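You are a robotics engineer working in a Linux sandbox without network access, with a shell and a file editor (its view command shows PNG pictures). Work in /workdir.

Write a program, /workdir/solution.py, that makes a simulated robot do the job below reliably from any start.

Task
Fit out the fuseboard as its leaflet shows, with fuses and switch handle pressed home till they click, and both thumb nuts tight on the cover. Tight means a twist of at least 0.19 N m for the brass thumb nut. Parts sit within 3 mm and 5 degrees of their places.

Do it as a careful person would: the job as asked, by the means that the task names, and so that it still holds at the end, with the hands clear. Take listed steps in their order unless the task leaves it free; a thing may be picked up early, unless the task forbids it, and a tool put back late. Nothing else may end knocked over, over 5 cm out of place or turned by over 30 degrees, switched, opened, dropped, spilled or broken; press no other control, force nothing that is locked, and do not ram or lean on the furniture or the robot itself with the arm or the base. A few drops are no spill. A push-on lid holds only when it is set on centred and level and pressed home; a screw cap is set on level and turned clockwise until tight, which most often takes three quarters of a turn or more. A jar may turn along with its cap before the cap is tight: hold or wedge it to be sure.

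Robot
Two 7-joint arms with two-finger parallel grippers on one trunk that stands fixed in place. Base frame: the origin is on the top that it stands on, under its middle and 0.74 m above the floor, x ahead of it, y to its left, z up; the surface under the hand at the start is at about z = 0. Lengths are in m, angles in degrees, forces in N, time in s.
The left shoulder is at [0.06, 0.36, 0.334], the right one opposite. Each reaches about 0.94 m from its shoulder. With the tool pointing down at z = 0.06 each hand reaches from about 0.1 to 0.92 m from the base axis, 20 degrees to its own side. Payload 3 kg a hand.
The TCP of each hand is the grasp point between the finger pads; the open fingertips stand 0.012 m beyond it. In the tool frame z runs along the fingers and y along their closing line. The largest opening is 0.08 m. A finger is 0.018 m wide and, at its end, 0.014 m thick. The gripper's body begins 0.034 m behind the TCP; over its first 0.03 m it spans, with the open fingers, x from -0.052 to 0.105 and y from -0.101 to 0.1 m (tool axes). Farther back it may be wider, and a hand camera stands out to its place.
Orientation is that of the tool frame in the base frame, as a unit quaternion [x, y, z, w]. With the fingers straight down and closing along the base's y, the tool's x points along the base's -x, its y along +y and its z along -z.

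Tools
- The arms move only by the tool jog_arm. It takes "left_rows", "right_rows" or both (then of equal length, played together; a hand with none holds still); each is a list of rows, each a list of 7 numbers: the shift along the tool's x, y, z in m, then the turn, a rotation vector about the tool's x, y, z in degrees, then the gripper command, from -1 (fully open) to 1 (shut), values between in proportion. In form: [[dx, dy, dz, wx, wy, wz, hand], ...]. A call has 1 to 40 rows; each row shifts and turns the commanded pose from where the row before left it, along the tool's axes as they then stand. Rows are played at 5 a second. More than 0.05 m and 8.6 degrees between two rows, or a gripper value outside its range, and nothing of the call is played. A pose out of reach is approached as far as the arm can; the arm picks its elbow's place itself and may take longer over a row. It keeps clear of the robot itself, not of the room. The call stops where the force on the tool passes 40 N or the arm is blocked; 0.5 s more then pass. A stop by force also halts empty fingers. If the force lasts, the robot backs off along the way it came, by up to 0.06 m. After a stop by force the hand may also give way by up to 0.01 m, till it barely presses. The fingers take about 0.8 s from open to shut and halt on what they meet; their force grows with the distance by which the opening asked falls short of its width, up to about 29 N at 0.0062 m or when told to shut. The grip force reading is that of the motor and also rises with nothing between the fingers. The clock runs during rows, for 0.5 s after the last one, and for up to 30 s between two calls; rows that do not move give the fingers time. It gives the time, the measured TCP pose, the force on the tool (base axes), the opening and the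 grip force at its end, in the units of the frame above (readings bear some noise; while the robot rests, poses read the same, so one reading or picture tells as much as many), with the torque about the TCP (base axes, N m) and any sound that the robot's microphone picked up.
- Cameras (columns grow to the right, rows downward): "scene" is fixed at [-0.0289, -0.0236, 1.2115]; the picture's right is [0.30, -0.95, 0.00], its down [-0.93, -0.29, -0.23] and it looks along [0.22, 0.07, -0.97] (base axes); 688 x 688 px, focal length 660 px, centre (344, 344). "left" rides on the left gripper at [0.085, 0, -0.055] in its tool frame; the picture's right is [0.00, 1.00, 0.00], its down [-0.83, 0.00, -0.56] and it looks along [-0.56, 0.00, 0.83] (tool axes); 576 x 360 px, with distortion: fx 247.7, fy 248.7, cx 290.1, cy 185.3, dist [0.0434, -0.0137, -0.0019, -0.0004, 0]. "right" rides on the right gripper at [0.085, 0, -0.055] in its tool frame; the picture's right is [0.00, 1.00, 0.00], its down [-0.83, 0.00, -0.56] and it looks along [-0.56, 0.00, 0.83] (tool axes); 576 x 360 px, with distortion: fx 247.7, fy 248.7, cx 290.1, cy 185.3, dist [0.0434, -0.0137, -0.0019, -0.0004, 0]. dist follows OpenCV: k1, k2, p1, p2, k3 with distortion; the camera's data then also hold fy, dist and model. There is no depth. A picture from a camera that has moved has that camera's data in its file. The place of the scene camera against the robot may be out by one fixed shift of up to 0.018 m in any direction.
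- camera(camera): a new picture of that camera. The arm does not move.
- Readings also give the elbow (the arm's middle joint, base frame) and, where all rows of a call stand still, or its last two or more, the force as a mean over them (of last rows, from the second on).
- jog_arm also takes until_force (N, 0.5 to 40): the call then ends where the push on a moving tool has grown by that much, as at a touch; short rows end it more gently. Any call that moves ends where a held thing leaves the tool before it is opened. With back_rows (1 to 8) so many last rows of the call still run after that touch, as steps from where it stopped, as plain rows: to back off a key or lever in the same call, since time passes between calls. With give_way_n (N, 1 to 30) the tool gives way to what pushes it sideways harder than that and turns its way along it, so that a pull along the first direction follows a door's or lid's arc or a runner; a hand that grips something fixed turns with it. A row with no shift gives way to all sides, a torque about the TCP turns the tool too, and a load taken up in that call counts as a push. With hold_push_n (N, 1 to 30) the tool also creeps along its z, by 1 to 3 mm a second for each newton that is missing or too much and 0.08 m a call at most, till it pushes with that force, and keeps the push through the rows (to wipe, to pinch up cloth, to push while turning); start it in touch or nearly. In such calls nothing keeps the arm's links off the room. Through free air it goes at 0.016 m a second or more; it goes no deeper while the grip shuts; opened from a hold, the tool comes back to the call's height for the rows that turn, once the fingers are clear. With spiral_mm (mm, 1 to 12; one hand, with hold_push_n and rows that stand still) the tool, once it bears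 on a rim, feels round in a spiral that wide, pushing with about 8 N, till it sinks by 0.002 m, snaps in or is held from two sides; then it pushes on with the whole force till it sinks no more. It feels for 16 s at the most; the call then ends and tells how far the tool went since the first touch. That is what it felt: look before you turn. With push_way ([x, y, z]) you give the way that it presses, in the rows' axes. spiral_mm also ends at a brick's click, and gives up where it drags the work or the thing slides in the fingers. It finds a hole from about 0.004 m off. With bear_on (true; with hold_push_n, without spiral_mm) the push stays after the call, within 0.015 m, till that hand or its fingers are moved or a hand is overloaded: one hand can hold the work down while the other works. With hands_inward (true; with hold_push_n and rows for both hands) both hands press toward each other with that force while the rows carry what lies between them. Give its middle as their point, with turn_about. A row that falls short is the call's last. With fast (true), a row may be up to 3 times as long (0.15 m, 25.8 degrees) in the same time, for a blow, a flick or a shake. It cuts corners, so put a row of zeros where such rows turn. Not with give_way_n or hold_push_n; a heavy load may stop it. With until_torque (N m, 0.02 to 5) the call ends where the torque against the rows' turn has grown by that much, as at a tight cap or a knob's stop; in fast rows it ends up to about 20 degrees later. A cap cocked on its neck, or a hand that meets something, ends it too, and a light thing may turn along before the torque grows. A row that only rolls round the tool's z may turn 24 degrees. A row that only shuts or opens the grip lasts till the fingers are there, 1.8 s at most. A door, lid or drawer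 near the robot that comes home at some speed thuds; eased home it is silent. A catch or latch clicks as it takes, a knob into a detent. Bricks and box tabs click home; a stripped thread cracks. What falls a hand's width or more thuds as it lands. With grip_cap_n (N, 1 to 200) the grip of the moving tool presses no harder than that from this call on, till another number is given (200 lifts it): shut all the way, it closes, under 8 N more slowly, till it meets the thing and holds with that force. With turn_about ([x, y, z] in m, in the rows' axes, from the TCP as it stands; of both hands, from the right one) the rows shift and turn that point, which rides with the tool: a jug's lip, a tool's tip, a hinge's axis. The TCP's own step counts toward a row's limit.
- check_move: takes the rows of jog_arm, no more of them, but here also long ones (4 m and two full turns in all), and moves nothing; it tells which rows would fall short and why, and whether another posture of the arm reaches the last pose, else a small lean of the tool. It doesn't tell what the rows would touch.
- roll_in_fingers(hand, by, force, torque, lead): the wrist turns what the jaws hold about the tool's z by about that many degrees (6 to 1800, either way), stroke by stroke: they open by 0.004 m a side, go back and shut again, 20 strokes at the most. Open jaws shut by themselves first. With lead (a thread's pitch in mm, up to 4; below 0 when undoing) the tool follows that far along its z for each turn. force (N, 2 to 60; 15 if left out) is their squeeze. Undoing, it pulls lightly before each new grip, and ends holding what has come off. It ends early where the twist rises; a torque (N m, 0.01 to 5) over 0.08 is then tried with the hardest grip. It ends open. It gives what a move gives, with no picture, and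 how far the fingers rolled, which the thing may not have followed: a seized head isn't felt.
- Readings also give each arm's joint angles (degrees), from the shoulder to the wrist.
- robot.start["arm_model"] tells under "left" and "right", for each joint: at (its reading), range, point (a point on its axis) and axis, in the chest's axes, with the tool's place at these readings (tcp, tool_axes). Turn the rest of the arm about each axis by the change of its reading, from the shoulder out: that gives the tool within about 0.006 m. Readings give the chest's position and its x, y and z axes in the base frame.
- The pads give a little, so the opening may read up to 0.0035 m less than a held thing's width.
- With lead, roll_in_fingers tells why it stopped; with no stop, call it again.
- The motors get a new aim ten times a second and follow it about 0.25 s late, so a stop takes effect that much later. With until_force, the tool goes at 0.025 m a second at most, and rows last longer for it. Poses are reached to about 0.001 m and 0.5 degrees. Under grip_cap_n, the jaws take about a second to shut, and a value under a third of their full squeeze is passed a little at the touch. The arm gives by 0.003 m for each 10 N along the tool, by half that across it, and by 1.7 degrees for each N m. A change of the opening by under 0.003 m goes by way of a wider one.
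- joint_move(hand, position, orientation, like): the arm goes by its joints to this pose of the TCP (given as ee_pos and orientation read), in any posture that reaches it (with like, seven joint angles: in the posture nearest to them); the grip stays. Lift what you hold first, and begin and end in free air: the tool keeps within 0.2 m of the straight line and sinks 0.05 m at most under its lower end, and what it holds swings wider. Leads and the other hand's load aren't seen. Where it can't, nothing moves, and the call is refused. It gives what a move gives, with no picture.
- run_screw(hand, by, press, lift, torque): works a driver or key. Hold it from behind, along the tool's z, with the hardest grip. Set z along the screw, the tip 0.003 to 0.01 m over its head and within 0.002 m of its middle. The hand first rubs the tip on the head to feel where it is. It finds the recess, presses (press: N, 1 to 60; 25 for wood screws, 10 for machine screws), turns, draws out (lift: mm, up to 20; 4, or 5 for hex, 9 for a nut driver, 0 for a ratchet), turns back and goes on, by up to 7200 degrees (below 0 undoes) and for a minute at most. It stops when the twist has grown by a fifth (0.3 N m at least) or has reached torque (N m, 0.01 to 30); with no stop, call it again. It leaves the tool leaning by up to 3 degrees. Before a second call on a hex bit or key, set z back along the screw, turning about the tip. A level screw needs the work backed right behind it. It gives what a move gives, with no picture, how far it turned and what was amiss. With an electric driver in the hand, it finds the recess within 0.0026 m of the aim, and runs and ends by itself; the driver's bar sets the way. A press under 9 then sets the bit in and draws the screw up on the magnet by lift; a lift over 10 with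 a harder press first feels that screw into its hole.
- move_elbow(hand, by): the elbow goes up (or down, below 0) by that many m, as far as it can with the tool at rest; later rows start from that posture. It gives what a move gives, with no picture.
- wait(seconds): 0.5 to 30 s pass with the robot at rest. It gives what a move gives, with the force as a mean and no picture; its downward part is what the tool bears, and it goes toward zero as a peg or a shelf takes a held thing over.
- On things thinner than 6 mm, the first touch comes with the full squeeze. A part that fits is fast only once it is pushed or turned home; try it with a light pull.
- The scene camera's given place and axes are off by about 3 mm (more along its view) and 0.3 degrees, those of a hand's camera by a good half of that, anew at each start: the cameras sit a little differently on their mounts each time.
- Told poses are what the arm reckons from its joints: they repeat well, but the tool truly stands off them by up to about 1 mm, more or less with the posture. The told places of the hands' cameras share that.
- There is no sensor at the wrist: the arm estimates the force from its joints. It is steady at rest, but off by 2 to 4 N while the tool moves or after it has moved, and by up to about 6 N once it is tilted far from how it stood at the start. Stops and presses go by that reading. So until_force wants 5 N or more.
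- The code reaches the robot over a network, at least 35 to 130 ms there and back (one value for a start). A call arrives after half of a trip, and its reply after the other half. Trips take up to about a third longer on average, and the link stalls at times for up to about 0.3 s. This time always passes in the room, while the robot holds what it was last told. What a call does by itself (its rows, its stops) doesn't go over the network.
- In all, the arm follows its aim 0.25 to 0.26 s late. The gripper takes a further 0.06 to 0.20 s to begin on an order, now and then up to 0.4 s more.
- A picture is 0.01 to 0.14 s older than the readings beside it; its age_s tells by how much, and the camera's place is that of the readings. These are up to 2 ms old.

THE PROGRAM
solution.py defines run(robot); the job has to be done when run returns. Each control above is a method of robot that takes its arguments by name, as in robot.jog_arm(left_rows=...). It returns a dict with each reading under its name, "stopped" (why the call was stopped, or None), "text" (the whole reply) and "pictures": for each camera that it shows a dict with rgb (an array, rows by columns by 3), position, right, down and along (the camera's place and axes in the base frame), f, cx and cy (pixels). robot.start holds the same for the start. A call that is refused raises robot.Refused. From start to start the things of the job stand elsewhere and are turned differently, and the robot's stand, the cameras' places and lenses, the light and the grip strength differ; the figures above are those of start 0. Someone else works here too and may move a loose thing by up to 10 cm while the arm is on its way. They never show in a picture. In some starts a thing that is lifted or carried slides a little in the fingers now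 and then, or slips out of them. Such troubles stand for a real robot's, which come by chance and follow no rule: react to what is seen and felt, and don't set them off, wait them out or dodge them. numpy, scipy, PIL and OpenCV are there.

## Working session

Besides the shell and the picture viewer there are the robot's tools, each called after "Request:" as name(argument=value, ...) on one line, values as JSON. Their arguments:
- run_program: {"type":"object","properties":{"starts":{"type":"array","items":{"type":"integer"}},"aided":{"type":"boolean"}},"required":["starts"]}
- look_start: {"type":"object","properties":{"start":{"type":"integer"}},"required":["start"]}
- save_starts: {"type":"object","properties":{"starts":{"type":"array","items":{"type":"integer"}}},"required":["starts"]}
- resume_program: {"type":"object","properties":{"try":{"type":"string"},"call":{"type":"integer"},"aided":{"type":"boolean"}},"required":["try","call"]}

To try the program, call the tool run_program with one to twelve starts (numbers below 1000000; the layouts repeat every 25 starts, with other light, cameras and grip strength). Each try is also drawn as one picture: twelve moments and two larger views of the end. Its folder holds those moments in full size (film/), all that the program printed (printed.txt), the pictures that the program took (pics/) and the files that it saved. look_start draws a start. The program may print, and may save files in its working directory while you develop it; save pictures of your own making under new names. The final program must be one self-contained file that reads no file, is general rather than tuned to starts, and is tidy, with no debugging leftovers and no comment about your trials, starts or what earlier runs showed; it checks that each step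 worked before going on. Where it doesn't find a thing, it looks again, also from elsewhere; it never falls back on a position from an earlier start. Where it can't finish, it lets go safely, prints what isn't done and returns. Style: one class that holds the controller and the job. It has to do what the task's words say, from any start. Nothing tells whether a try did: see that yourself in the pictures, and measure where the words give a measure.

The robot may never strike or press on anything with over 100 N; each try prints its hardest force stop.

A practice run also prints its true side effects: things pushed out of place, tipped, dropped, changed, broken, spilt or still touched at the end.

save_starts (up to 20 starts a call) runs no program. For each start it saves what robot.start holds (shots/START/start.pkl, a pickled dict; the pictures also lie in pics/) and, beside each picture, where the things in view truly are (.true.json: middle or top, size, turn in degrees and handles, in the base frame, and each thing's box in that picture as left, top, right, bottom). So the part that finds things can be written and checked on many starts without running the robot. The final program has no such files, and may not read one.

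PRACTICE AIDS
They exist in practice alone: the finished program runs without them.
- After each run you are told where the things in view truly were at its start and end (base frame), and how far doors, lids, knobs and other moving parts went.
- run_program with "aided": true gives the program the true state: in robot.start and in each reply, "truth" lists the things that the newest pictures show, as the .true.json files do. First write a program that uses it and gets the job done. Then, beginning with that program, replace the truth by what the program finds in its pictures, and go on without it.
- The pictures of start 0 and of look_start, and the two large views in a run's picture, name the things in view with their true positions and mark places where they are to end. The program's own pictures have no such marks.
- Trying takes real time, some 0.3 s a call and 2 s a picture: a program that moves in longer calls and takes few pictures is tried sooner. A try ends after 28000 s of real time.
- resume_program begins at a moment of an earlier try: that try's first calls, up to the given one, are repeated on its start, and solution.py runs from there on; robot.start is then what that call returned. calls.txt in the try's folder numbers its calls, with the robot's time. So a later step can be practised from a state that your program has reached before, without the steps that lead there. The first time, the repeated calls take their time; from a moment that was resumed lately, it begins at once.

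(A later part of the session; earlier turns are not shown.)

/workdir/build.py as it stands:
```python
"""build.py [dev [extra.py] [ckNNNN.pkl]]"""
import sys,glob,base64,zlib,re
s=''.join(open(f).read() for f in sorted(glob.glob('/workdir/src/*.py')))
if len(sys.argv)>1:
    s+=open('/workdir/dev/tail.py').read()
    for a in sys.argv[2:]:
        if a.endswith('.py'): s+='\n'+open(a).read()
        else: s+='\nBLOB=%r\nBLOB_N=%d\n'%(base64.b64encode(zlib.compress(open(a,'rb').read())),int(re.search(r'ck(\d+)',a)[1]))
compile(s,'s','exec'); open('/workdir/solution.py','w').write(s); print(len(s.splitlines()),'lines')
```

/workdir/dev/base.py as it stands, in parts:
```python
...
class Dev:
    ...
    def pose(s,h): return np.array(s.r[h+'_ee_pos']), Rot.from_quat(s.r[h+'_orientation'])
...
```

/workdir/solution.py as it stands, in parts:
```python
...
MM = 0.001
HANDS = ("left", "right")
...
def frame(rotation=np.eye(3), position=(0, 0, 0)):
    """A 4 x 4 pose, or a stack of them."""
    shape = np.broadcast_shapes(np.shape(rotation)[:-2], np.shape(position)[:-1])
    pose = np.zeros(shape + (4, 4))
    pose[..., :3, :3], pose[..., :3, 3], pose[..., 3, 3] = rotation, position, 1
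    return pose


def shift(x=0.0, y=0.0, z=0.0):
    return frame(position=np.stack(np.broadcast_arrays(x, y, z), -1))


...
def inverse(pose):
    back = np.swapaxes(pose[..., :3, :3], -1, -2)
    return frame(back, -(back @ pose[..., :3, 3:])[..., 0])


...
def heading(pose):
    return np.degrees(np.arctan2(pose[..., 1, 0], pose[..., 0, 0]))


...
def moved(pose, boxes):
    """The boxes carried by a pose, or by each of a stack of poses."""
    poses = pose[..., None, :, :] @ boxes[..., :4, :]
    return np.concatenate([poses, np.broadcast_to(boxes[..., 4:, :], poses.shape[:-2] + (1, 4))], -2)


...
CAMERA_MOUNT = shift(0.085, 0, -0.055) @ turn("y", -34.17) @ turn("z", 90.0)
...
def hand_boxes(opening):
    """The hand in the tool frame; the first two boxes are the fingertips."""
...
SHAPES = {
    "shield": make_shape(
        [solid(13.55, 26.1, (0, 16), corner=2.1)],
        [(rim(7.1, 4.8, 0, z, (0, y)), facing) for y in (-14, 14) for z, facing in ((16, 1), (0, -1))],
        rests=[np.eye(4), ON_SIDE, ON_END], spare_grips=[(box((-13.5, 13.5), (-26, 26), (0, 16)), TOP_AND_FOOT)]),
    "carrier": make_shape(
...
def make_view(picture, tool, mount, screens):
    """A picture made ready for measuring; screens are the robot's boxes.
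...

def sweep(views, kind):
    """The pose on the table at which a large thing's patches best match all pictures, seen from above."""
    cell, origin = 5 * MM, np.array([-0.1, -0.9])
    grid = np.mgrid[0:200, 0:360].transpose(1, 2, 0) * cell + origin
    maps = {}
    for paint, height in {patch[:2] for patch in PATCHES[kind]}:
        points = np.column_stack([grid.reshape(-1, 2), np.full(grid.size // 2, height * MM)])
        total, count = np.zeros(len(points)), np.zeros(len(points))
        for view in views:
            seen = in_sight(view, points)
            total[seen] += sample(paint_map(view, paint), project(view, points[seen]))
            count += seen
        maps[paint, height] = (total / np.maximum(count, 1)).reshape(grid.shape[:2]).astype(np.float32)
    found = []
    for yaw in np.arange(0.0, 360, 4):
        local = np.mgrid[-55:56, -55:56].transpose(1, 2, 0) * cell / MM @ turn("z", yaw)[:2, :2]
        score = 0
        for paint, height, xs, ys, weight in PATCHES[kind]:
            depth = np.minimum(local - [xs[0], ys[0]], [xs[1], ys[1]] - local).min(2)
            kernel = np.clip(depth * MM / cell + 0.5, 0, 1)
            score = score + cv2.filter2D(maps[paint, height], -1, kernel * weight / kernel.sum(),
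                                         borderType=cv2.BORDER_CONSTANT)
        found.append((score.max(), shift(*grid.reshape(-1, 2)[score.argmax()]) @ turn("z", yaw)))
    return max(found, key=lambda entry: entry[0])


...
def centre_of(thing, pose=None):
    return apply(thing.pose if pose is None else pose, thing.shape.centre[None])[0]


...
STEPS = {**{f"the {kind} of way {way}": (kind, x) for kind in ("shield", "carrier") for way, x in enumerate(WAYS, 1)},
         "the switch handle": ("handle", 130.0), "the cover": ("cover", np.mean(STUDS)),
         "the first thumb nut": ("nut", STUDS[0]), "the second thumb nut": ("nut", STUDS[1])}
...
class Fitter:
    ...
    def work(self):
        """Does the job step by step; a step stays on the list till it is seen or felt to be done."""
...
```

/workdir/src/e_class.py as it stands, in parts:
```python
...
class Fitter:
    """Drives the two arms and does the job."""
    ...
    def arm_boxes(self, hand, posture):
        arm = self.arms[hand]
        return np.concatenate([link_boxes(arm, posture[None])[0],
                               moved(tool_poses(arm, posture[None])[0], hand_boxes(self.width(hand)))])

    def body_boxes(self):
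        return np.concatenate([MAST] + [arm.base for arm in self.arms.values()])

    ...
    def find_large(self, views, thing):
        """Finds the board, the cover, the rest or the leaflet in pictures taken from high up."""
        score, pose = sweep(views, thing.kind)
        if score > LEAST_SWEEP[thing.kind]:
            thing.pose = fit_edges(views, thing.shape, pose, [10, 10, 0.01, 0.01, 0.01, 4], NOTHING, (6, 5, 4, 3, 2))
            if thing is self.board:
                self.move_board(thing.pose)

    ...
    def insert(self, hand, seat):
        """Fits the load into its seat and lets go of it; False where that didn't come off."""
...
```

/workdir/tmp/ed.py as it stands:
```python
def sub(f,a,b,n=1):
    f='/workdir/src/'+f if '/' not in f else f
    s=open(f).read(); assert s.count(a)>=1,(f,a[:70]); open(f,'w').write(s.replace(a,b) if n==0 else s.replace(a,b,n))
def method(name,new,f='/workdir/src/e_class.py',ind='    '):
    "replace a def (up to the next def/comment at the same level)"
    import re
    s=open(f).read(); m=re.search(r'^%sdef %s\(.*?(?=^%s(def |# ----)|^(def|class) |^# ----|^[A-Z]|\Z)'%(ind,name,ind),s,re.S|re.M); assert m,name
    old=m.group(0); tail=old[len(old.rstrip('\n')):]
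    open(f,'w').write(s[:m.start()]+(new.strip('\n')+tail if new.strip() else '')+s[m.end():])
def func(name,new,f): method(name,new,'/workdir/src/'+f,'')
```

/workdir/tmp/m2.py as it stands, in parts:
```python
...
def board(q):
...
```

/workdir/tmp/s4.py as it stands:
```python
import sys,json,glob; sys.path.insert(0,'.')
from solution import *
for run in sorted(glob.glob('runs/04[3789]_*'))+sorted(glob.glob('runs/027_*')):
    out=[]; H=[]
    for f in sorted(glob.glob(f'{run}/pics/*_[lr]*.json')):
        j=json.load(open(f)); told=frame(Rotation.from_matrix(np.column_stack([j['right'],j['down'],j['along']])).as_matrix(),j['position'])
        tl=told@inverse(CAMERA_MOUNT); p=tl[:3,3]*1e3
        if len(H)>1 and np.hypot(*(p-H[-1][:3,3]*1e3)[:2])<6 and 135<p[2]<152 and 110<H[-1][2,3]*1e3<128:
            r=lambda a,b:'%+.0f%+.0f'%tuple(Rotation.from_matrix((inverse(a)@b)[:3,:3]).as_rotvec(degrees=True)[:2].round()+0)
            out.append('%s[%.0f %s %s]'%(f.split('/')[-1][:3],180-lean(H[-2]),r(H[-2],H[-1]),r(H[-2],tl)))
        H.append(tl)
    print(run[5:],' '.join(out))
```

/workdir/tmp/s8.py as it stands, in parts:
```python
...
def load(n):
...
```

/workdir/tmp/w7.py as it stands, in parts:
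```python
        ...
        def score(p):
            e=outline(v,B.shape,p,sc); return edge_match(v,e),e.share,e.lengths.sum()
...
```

```bash
cd /workdir; F=$(grep -l "^def sweep" src/*.py); python - "$F" <<'EOF'
import sys; sys.path.insert(0,'tmp')
from ed import *
F='/workdir/'+sys.argv[1]
sub(F,'''def sweep(views, kind):
    """The pose on the table at which a large thing's patches best match all pictures, seen from above."""
    cell, origin = 5 * MM, np.array([-0.1, -0.9])
    grid = np.mgrid[0:200, 0:360].transpose(1, 2, 0) * cell + origin
    maps = {}
''','''def sweep(views, kind, board):
    """The pose on the table at which a large thing's patches best match all pictures, seen from above.

    Given the board's pose, the thing is looked for beside the board only.
    """
    cell, origin = 5 * MM, np.array([-0.1, -0.9])
    grid = np.mgrid[0:200, 0:360].transpose(1, 2, 0) * cell + origin
    maps, free = {}, True
    if board is not None:
        free = (abs((grid - board[:2, 3]) @ board[:2, :2]) > SHAPES["board"].size[:2] / 2 + 0.02).any(2)
''')
sub(F,'''        found.append((score.max(), shift(''','''        score *= free
        found.append((score.max(), shift(''')
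sub('e_class.py','''        score, pose = sweep(views, thing.kind)
''','''        score, pose = sweep(views, thing.kind, self.board.pose if thing.kind in ("rest", "leaflet") else None)
''')
EOF
python build.py; diff solution.py tmp/final_v2.py; awk 'length>120' solution.py | wc -l; python -c "import solution; print(solution.SHAPES['board'].size)" && cp solution.py tmp/final_v3.py
cat > tmp/s10.py <<'EOF'
import os; os.environ['OMP_NUM_THREADS']='1'; os.environ['OPENBLAS_NUM_THREADS']='1'
import sys,json,glob,pickle,time; sys.path.insert(0,'tmp')
from final_v3 import *
cv2.setNumThreads(1)
for run in sys.argv[1:]:
    f=Fitter(SimpleNamespace(start=pickle.load(open('shots/%d/start.pkl'%(int(run.split('start')[1])%25),'rb')))); V=[]
    for k,p in enumerate(sorted(glob.glob(f'runs/{run}/pics/*_[lr]*.png'))[:12]):
        h=p.split('_')[-1][:-4]; j=json.load(open(p[:-3]+'json')); j['rgb']=cv2.imread(p)[...,::-1].copy()
        for q in ('position','right','down','along'): j[q]=np.array(j[q])
        told=frame(Rotation.from_matrix(np.column_stack([j['right'],j['down'],j['along']])).as_matrix(),j['position']); tool=told@inverse(CAMERA_MOUNT); o=HANDS[h=='left']
        V.append(make_view(j,tool,f.mounts[h],np.concatenate([moved(tool,hand_boxes(.08 if k<2 else 0)[:4]),f.body_boxes(),f.arm_boxes(o,f.parked[o])])))
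    f.find_large(V,f.board); out=[]
    for t in f.things[2:4]:
        a,b=sweep(V,t.kind,None),sweep(V,t.kind,f.board.pose)
        out.append('%s %.2f %s y%.0f %s'%(t.kind,b[0],(b[1][:2,3]*1e3).round(),heading(b[1]),'same' if np.allclose(a[1],b[1]) else 'CHANGED from %s'%(a[1][:2,3]*1e3).round()))
    print(run,'board',(f.board.pose[:2,3]*1e3).round(),*out,flush=True)
EOF
timeout 100 python tmp/s10.py 051_start158 051_start123 051_start124 049_start115 049_start117 048_start110 > tmp/a.txt 2>&1 &
timeout 100 python tmp/s10.py 051_start154 051_start121 049_start120 048_start106 047_start112 047_start114 > tmp/b.txt 2>&1; wait; cat tmp/a.txt tmp/b.txt
```

```text
1944 lines
656,660c656,657
< def sweep(views, kind, board):
<     """The pose on the table at which a large thing's patches best match all pictures, seen from above.
< 
<     Given the board's pose, the thing is looked for beside the board only.
<     """
---
> def sweep(views, kind):
>     """The pose on the table at which a large thing's patches best match all pictures, seen from above."""
663,665c660
<     maps, free = {}, True
<     if board is not None:
<         free = (abs((grid - board[:2, 3]) @ board[:2, :2]) > SHAPES["board"].size[:2] / 2 + 0.02).any(2)
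---
>     maps = {}
683d677
<         score *= free
1281c1275
<         score, pose = sweep(views, thing.kind, self.board.pose if thing.kind in ("rest", "leaflet") else None)
---
>         score, pose = sweep(views, thing.kind)
0
[0.36  0.15  0.119]
051_start158 board [332. 148.] rest 2.57 [295. 490.] y88 same leaflet 2.66 [690. 130.] y-88 CHANGED from [340. 155.]
051_start123 board [325. -80.] rest 2.26 [295. 150.] y88 same leaflet 3.10 [ 670. -255.] y-88 same
051_start124 board [ 334. -188.] rest 2.54 [295. 145.] y88 same leaflet 2.93 [ 700. -185.] y-88 same
049_start115 board [ 360. -101.] rest 2.63 [295. 240.] y88 same leaflet 3.21 [ 695. -100.] y-92 same
051_start154 board [288. -15.] rest 2.58 [245. 340.] y88 same leaflet 2.97 [640.   0.] y-88 same
051_start121 board [237.  87.] rest 2.63 [295. 435.] y84 same leaflet 2.97 [655. 170.] y-92 same
049_start120 board [287. -50.] rest 2.52 [245. 295.] y-88 same leaflet 3.11 [630.  35.] y-92 same
048_start106 board [354. 199.] rest 2.69 [195. 485.] y108 same leaflet 2.77 [695. 215.] y-88 same
```

View /workdir/runs/051_start154/film.png

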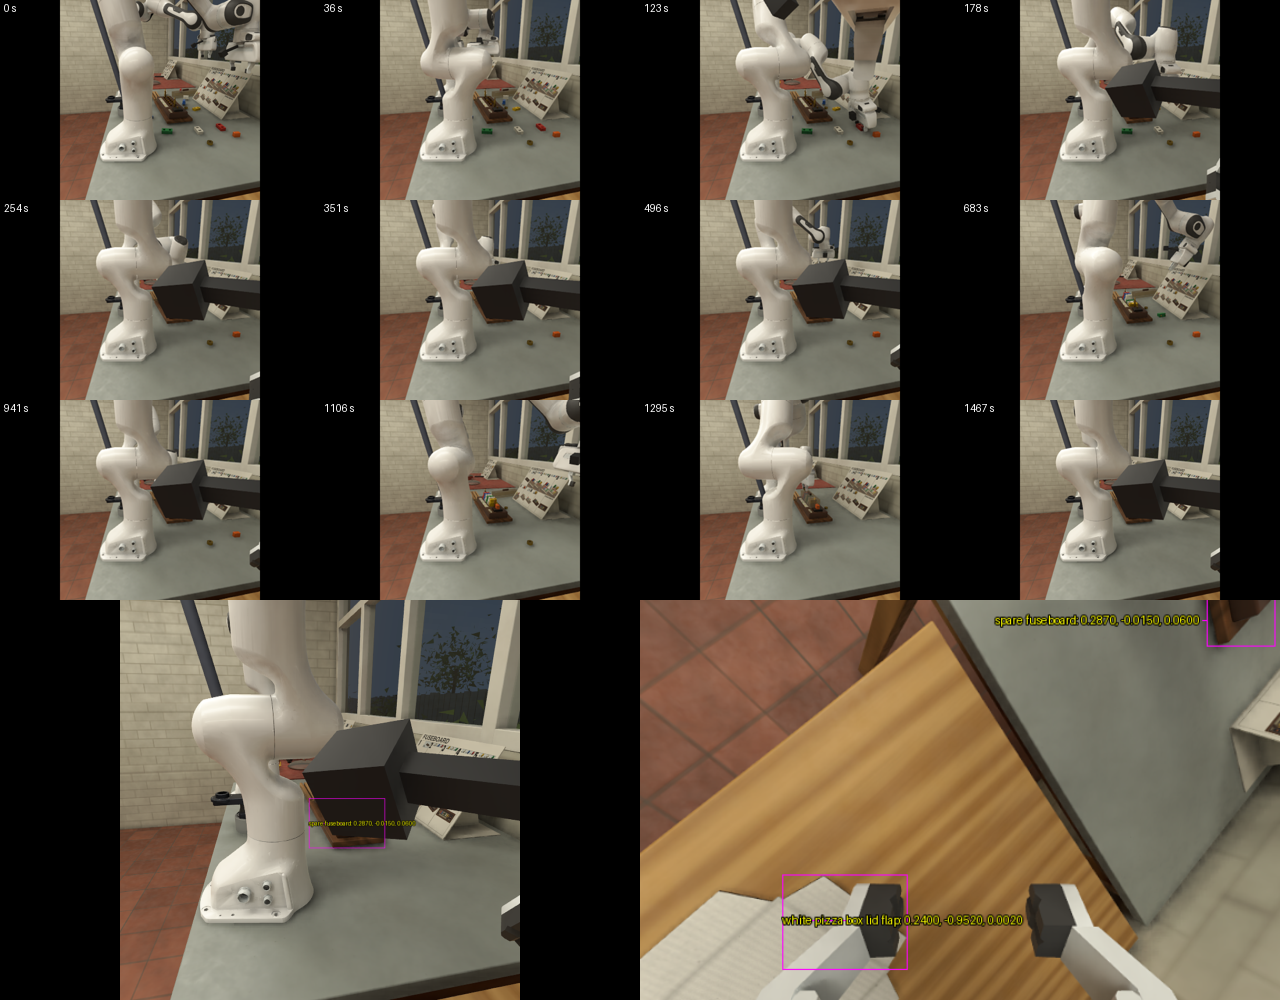

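```bash
cd /workdir; cp tmp/final_v3.py solution.py; cat >> solution.py <<'EOF'


def run(robot):
    fitter = Fitter(robot)
    fitter.to_do = dict(list(STEPS.items())[:1])
    fitter.work()
    print("left of the first step:", fitter.to_do, "leaflet", centre_of(fitter.things[3]).round(3))
EOF
sed -i "s#sorted(glob.glob('runs/04\[3789\]_\*'))+sorted(glob.glob('runs/027_\*'))#sorted(glob.glob('runs/051_*'))#" tmp/s4.py; python tmp/s4.py
python - <<'EOF'
import cv2,numpy as np,glob
ims=[]
for s in (154,123,124,121):
    fs=sorted(glob.glob(f'/workdir/runs/051_start{s}/pics/*_[lr]*.png'),key=lambda f:int(f.split('/')[-1].split('_')[0]))
    ims+=[cv2.imread(f)[::-1,::-1] for f in fs[-2:]]
cv2.imwrite('/workdir/tmp/a.png',np.vstack([np.hstack(ims[i:i+2]) for i in (0,2,4,6)]))
EOF
```

```text
051_start121 236[0 +0+0 +0+0] 262[0 +0+0 +0+0] 303[0 +0+0 +0+0] 331[10 +0+0 +0-1] 383[0 +0+0 +0+0] 463[0 +0+0 +0+0] 487[0 +0+0 +0+0]
051_start123 286[0 +0+0 -1+1] 311[1 +0+0 +0-1] 340[0 +0+0 -2+0] 365[0 +0+0 +0+0] 391[0 +0+0 +2-1] 417[0 +0+0 +0+1] 443[10 +0+0 +0+0]
051_start124 244[0 +0+0 -2+0] 270[0 +0+0 +0-2] 299[0 +0+0 +0+0] 356[0 +0+0 +0+0] 406[0 +0+0 +0+0] 461[28 +0+0 +0+0]
051_start154 262[0 +0+0 +0+0] 291[0 +0+0 -1+0] 316[0 +0+0 +0+0] 645[0 +0+0 -1-1] 696[0 +0+0 -2-1] 721[0 +0+0 +0-2] 745[10 +0+0 +1+0]
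051_start158 
```

Request:
run_program(starts=[158], aided=true)

```text
start 158: the program ran to its end; ended at 145 s after 64 calls; force stops 0; side effects: none; picture: runs/052_start158/film.png
truly, at the start (base frame, m): spare fuseboard middle [0.333, 0.148, 0.06], turned -87.0 degrees; red fuse shield middle [0.539, -0.211, 0.008], turned 177.0 degrees; blue fuse shield middle [0.537, -0.005, 0.008], turned -52.0 degrees; white fuse shield middle [0.34, -0.152, 0.008], turned 176.0 degrees; green fuse shield middle [0.417, -0.165, 0.008], turned -127.0 degrees; yellow fuse shield middle [0.491, -0.346, 0.008], turned 40.0 degrees; clear fuse cover middle [0.514, 0.418, 0.033], turned 176.0 degrees; red fuse carrier middle [0.118, 0.48, 0.02], turned -160.0 degrees; blue fuse carrier middle [0.512, 0.277, 0.02], turned -152.0 degrees; white fuse carrier middle [0.393, 0.524, 0.02], turned -158.0 degrees; green fuse carrier middle [0.078, 0.562, 0.02], turned -142.0 degrees; white fuse carrier middle [0.496, 0.518, 0.02], turned 44.0 degrees; yellow fuse carrier middle [0.173, 0.432, 0.02], turned -163.0 degrees; main switch handle middle [0.518, 0.098, 0.012], turned 35.0 degrees; brass thumb nut middle [0.457, 0.042, 0.007], turned -104.0 degrees; fuseboard leaflet middle [0.694, 0.15, 0.133], turned -90.0 degrees
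truly, at the end (base frame, m): spare fuseboard middle [0.333, 0.148, 0.06], turned -87.0 degrees; red fuse shield middle [0.328, 0.258, 0.066], turned 93.0 degrees; blue fuse shield middle [0.537, -0.005, 0.008], turned -52.0 degrees; white fuse shield middle [0.34, -0.152, 0.008], turned 176.0 degrees; green fuse shield middle [0.417, -0.165, 0.008], turned -127.0 degrees; white fuse shield middle [0.154, 0.098, 0.008], turned 136.0 degrees; yellow fuse shield middle [0.491, -0.346, 0.008], turned 40.0 degrees; clear fuse cover middle [0.514, 0.418, 0.033], turned 176.0 degrees; red fuse carrier middle [0.118, 0.48, 0.02], turned -160.0 degrees; blue fuse carrier middle [0.512, 0.277, 0.02], turned -152.0 degrees; white fuse carrier middle [0.393, 0.524, 0.02], turned -158.0 degrees; green fuse carrier middle [0.078, 0.562, 0.02], turned -142.0 degrees; white fuse carrier middle [0.496, 0.518, 0.02], turned 44.0 degrees; yellow fuse carrier middle [0.173, 0.432, 0.02], turned -163.0 degrees; main switch handle middle [0.518, 0.098, 0.012], turned 35.0 degrees; brass thumb nut middle [0.457, 0.042, 0.007], turned -104.0 degrees
truly, parts that move: white pizza box lid flap turns from 90 (shut) to 0 (open) degrees: 0 at the start, 0 to 0 on the way, 0 at the end
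left of the first step: {} leaflet [0.696 0.132 0.131]
```

```bash
cd /workdir; cp tmp/final_v3.py solution.py; cmp solution.py tmp/final_v3.py && tail -14 solution.py
```

```text
def run(robot):
    fitter = Fitter(robot)
    for _ in range(2):
        for phase in (fitter.work, fitter.stand_clear):
            try:
                phase()
            except Exception as trouble:
                print(f"Held up: {trouble}")
        if not fitter.to_do:
            print("The fuseboard is fitted out.")
            return
    print("Not done: " + ", ".join(fitter.to_do) + ".")
```

View /workdir/tmp/a.png

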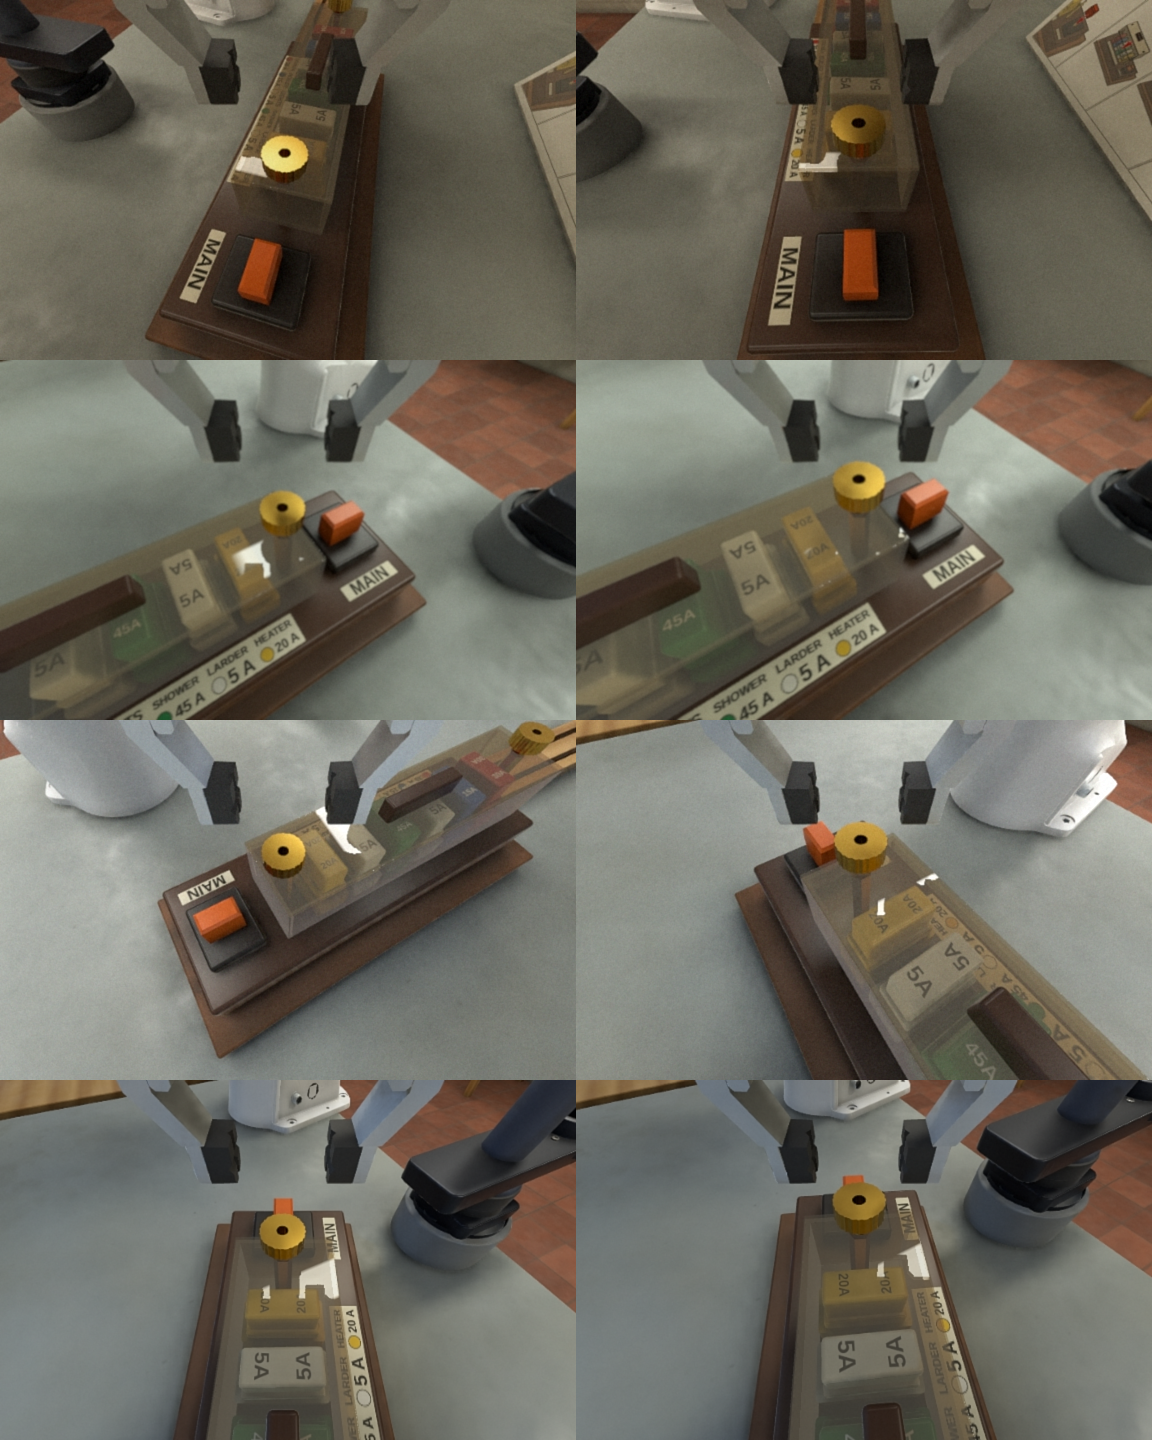

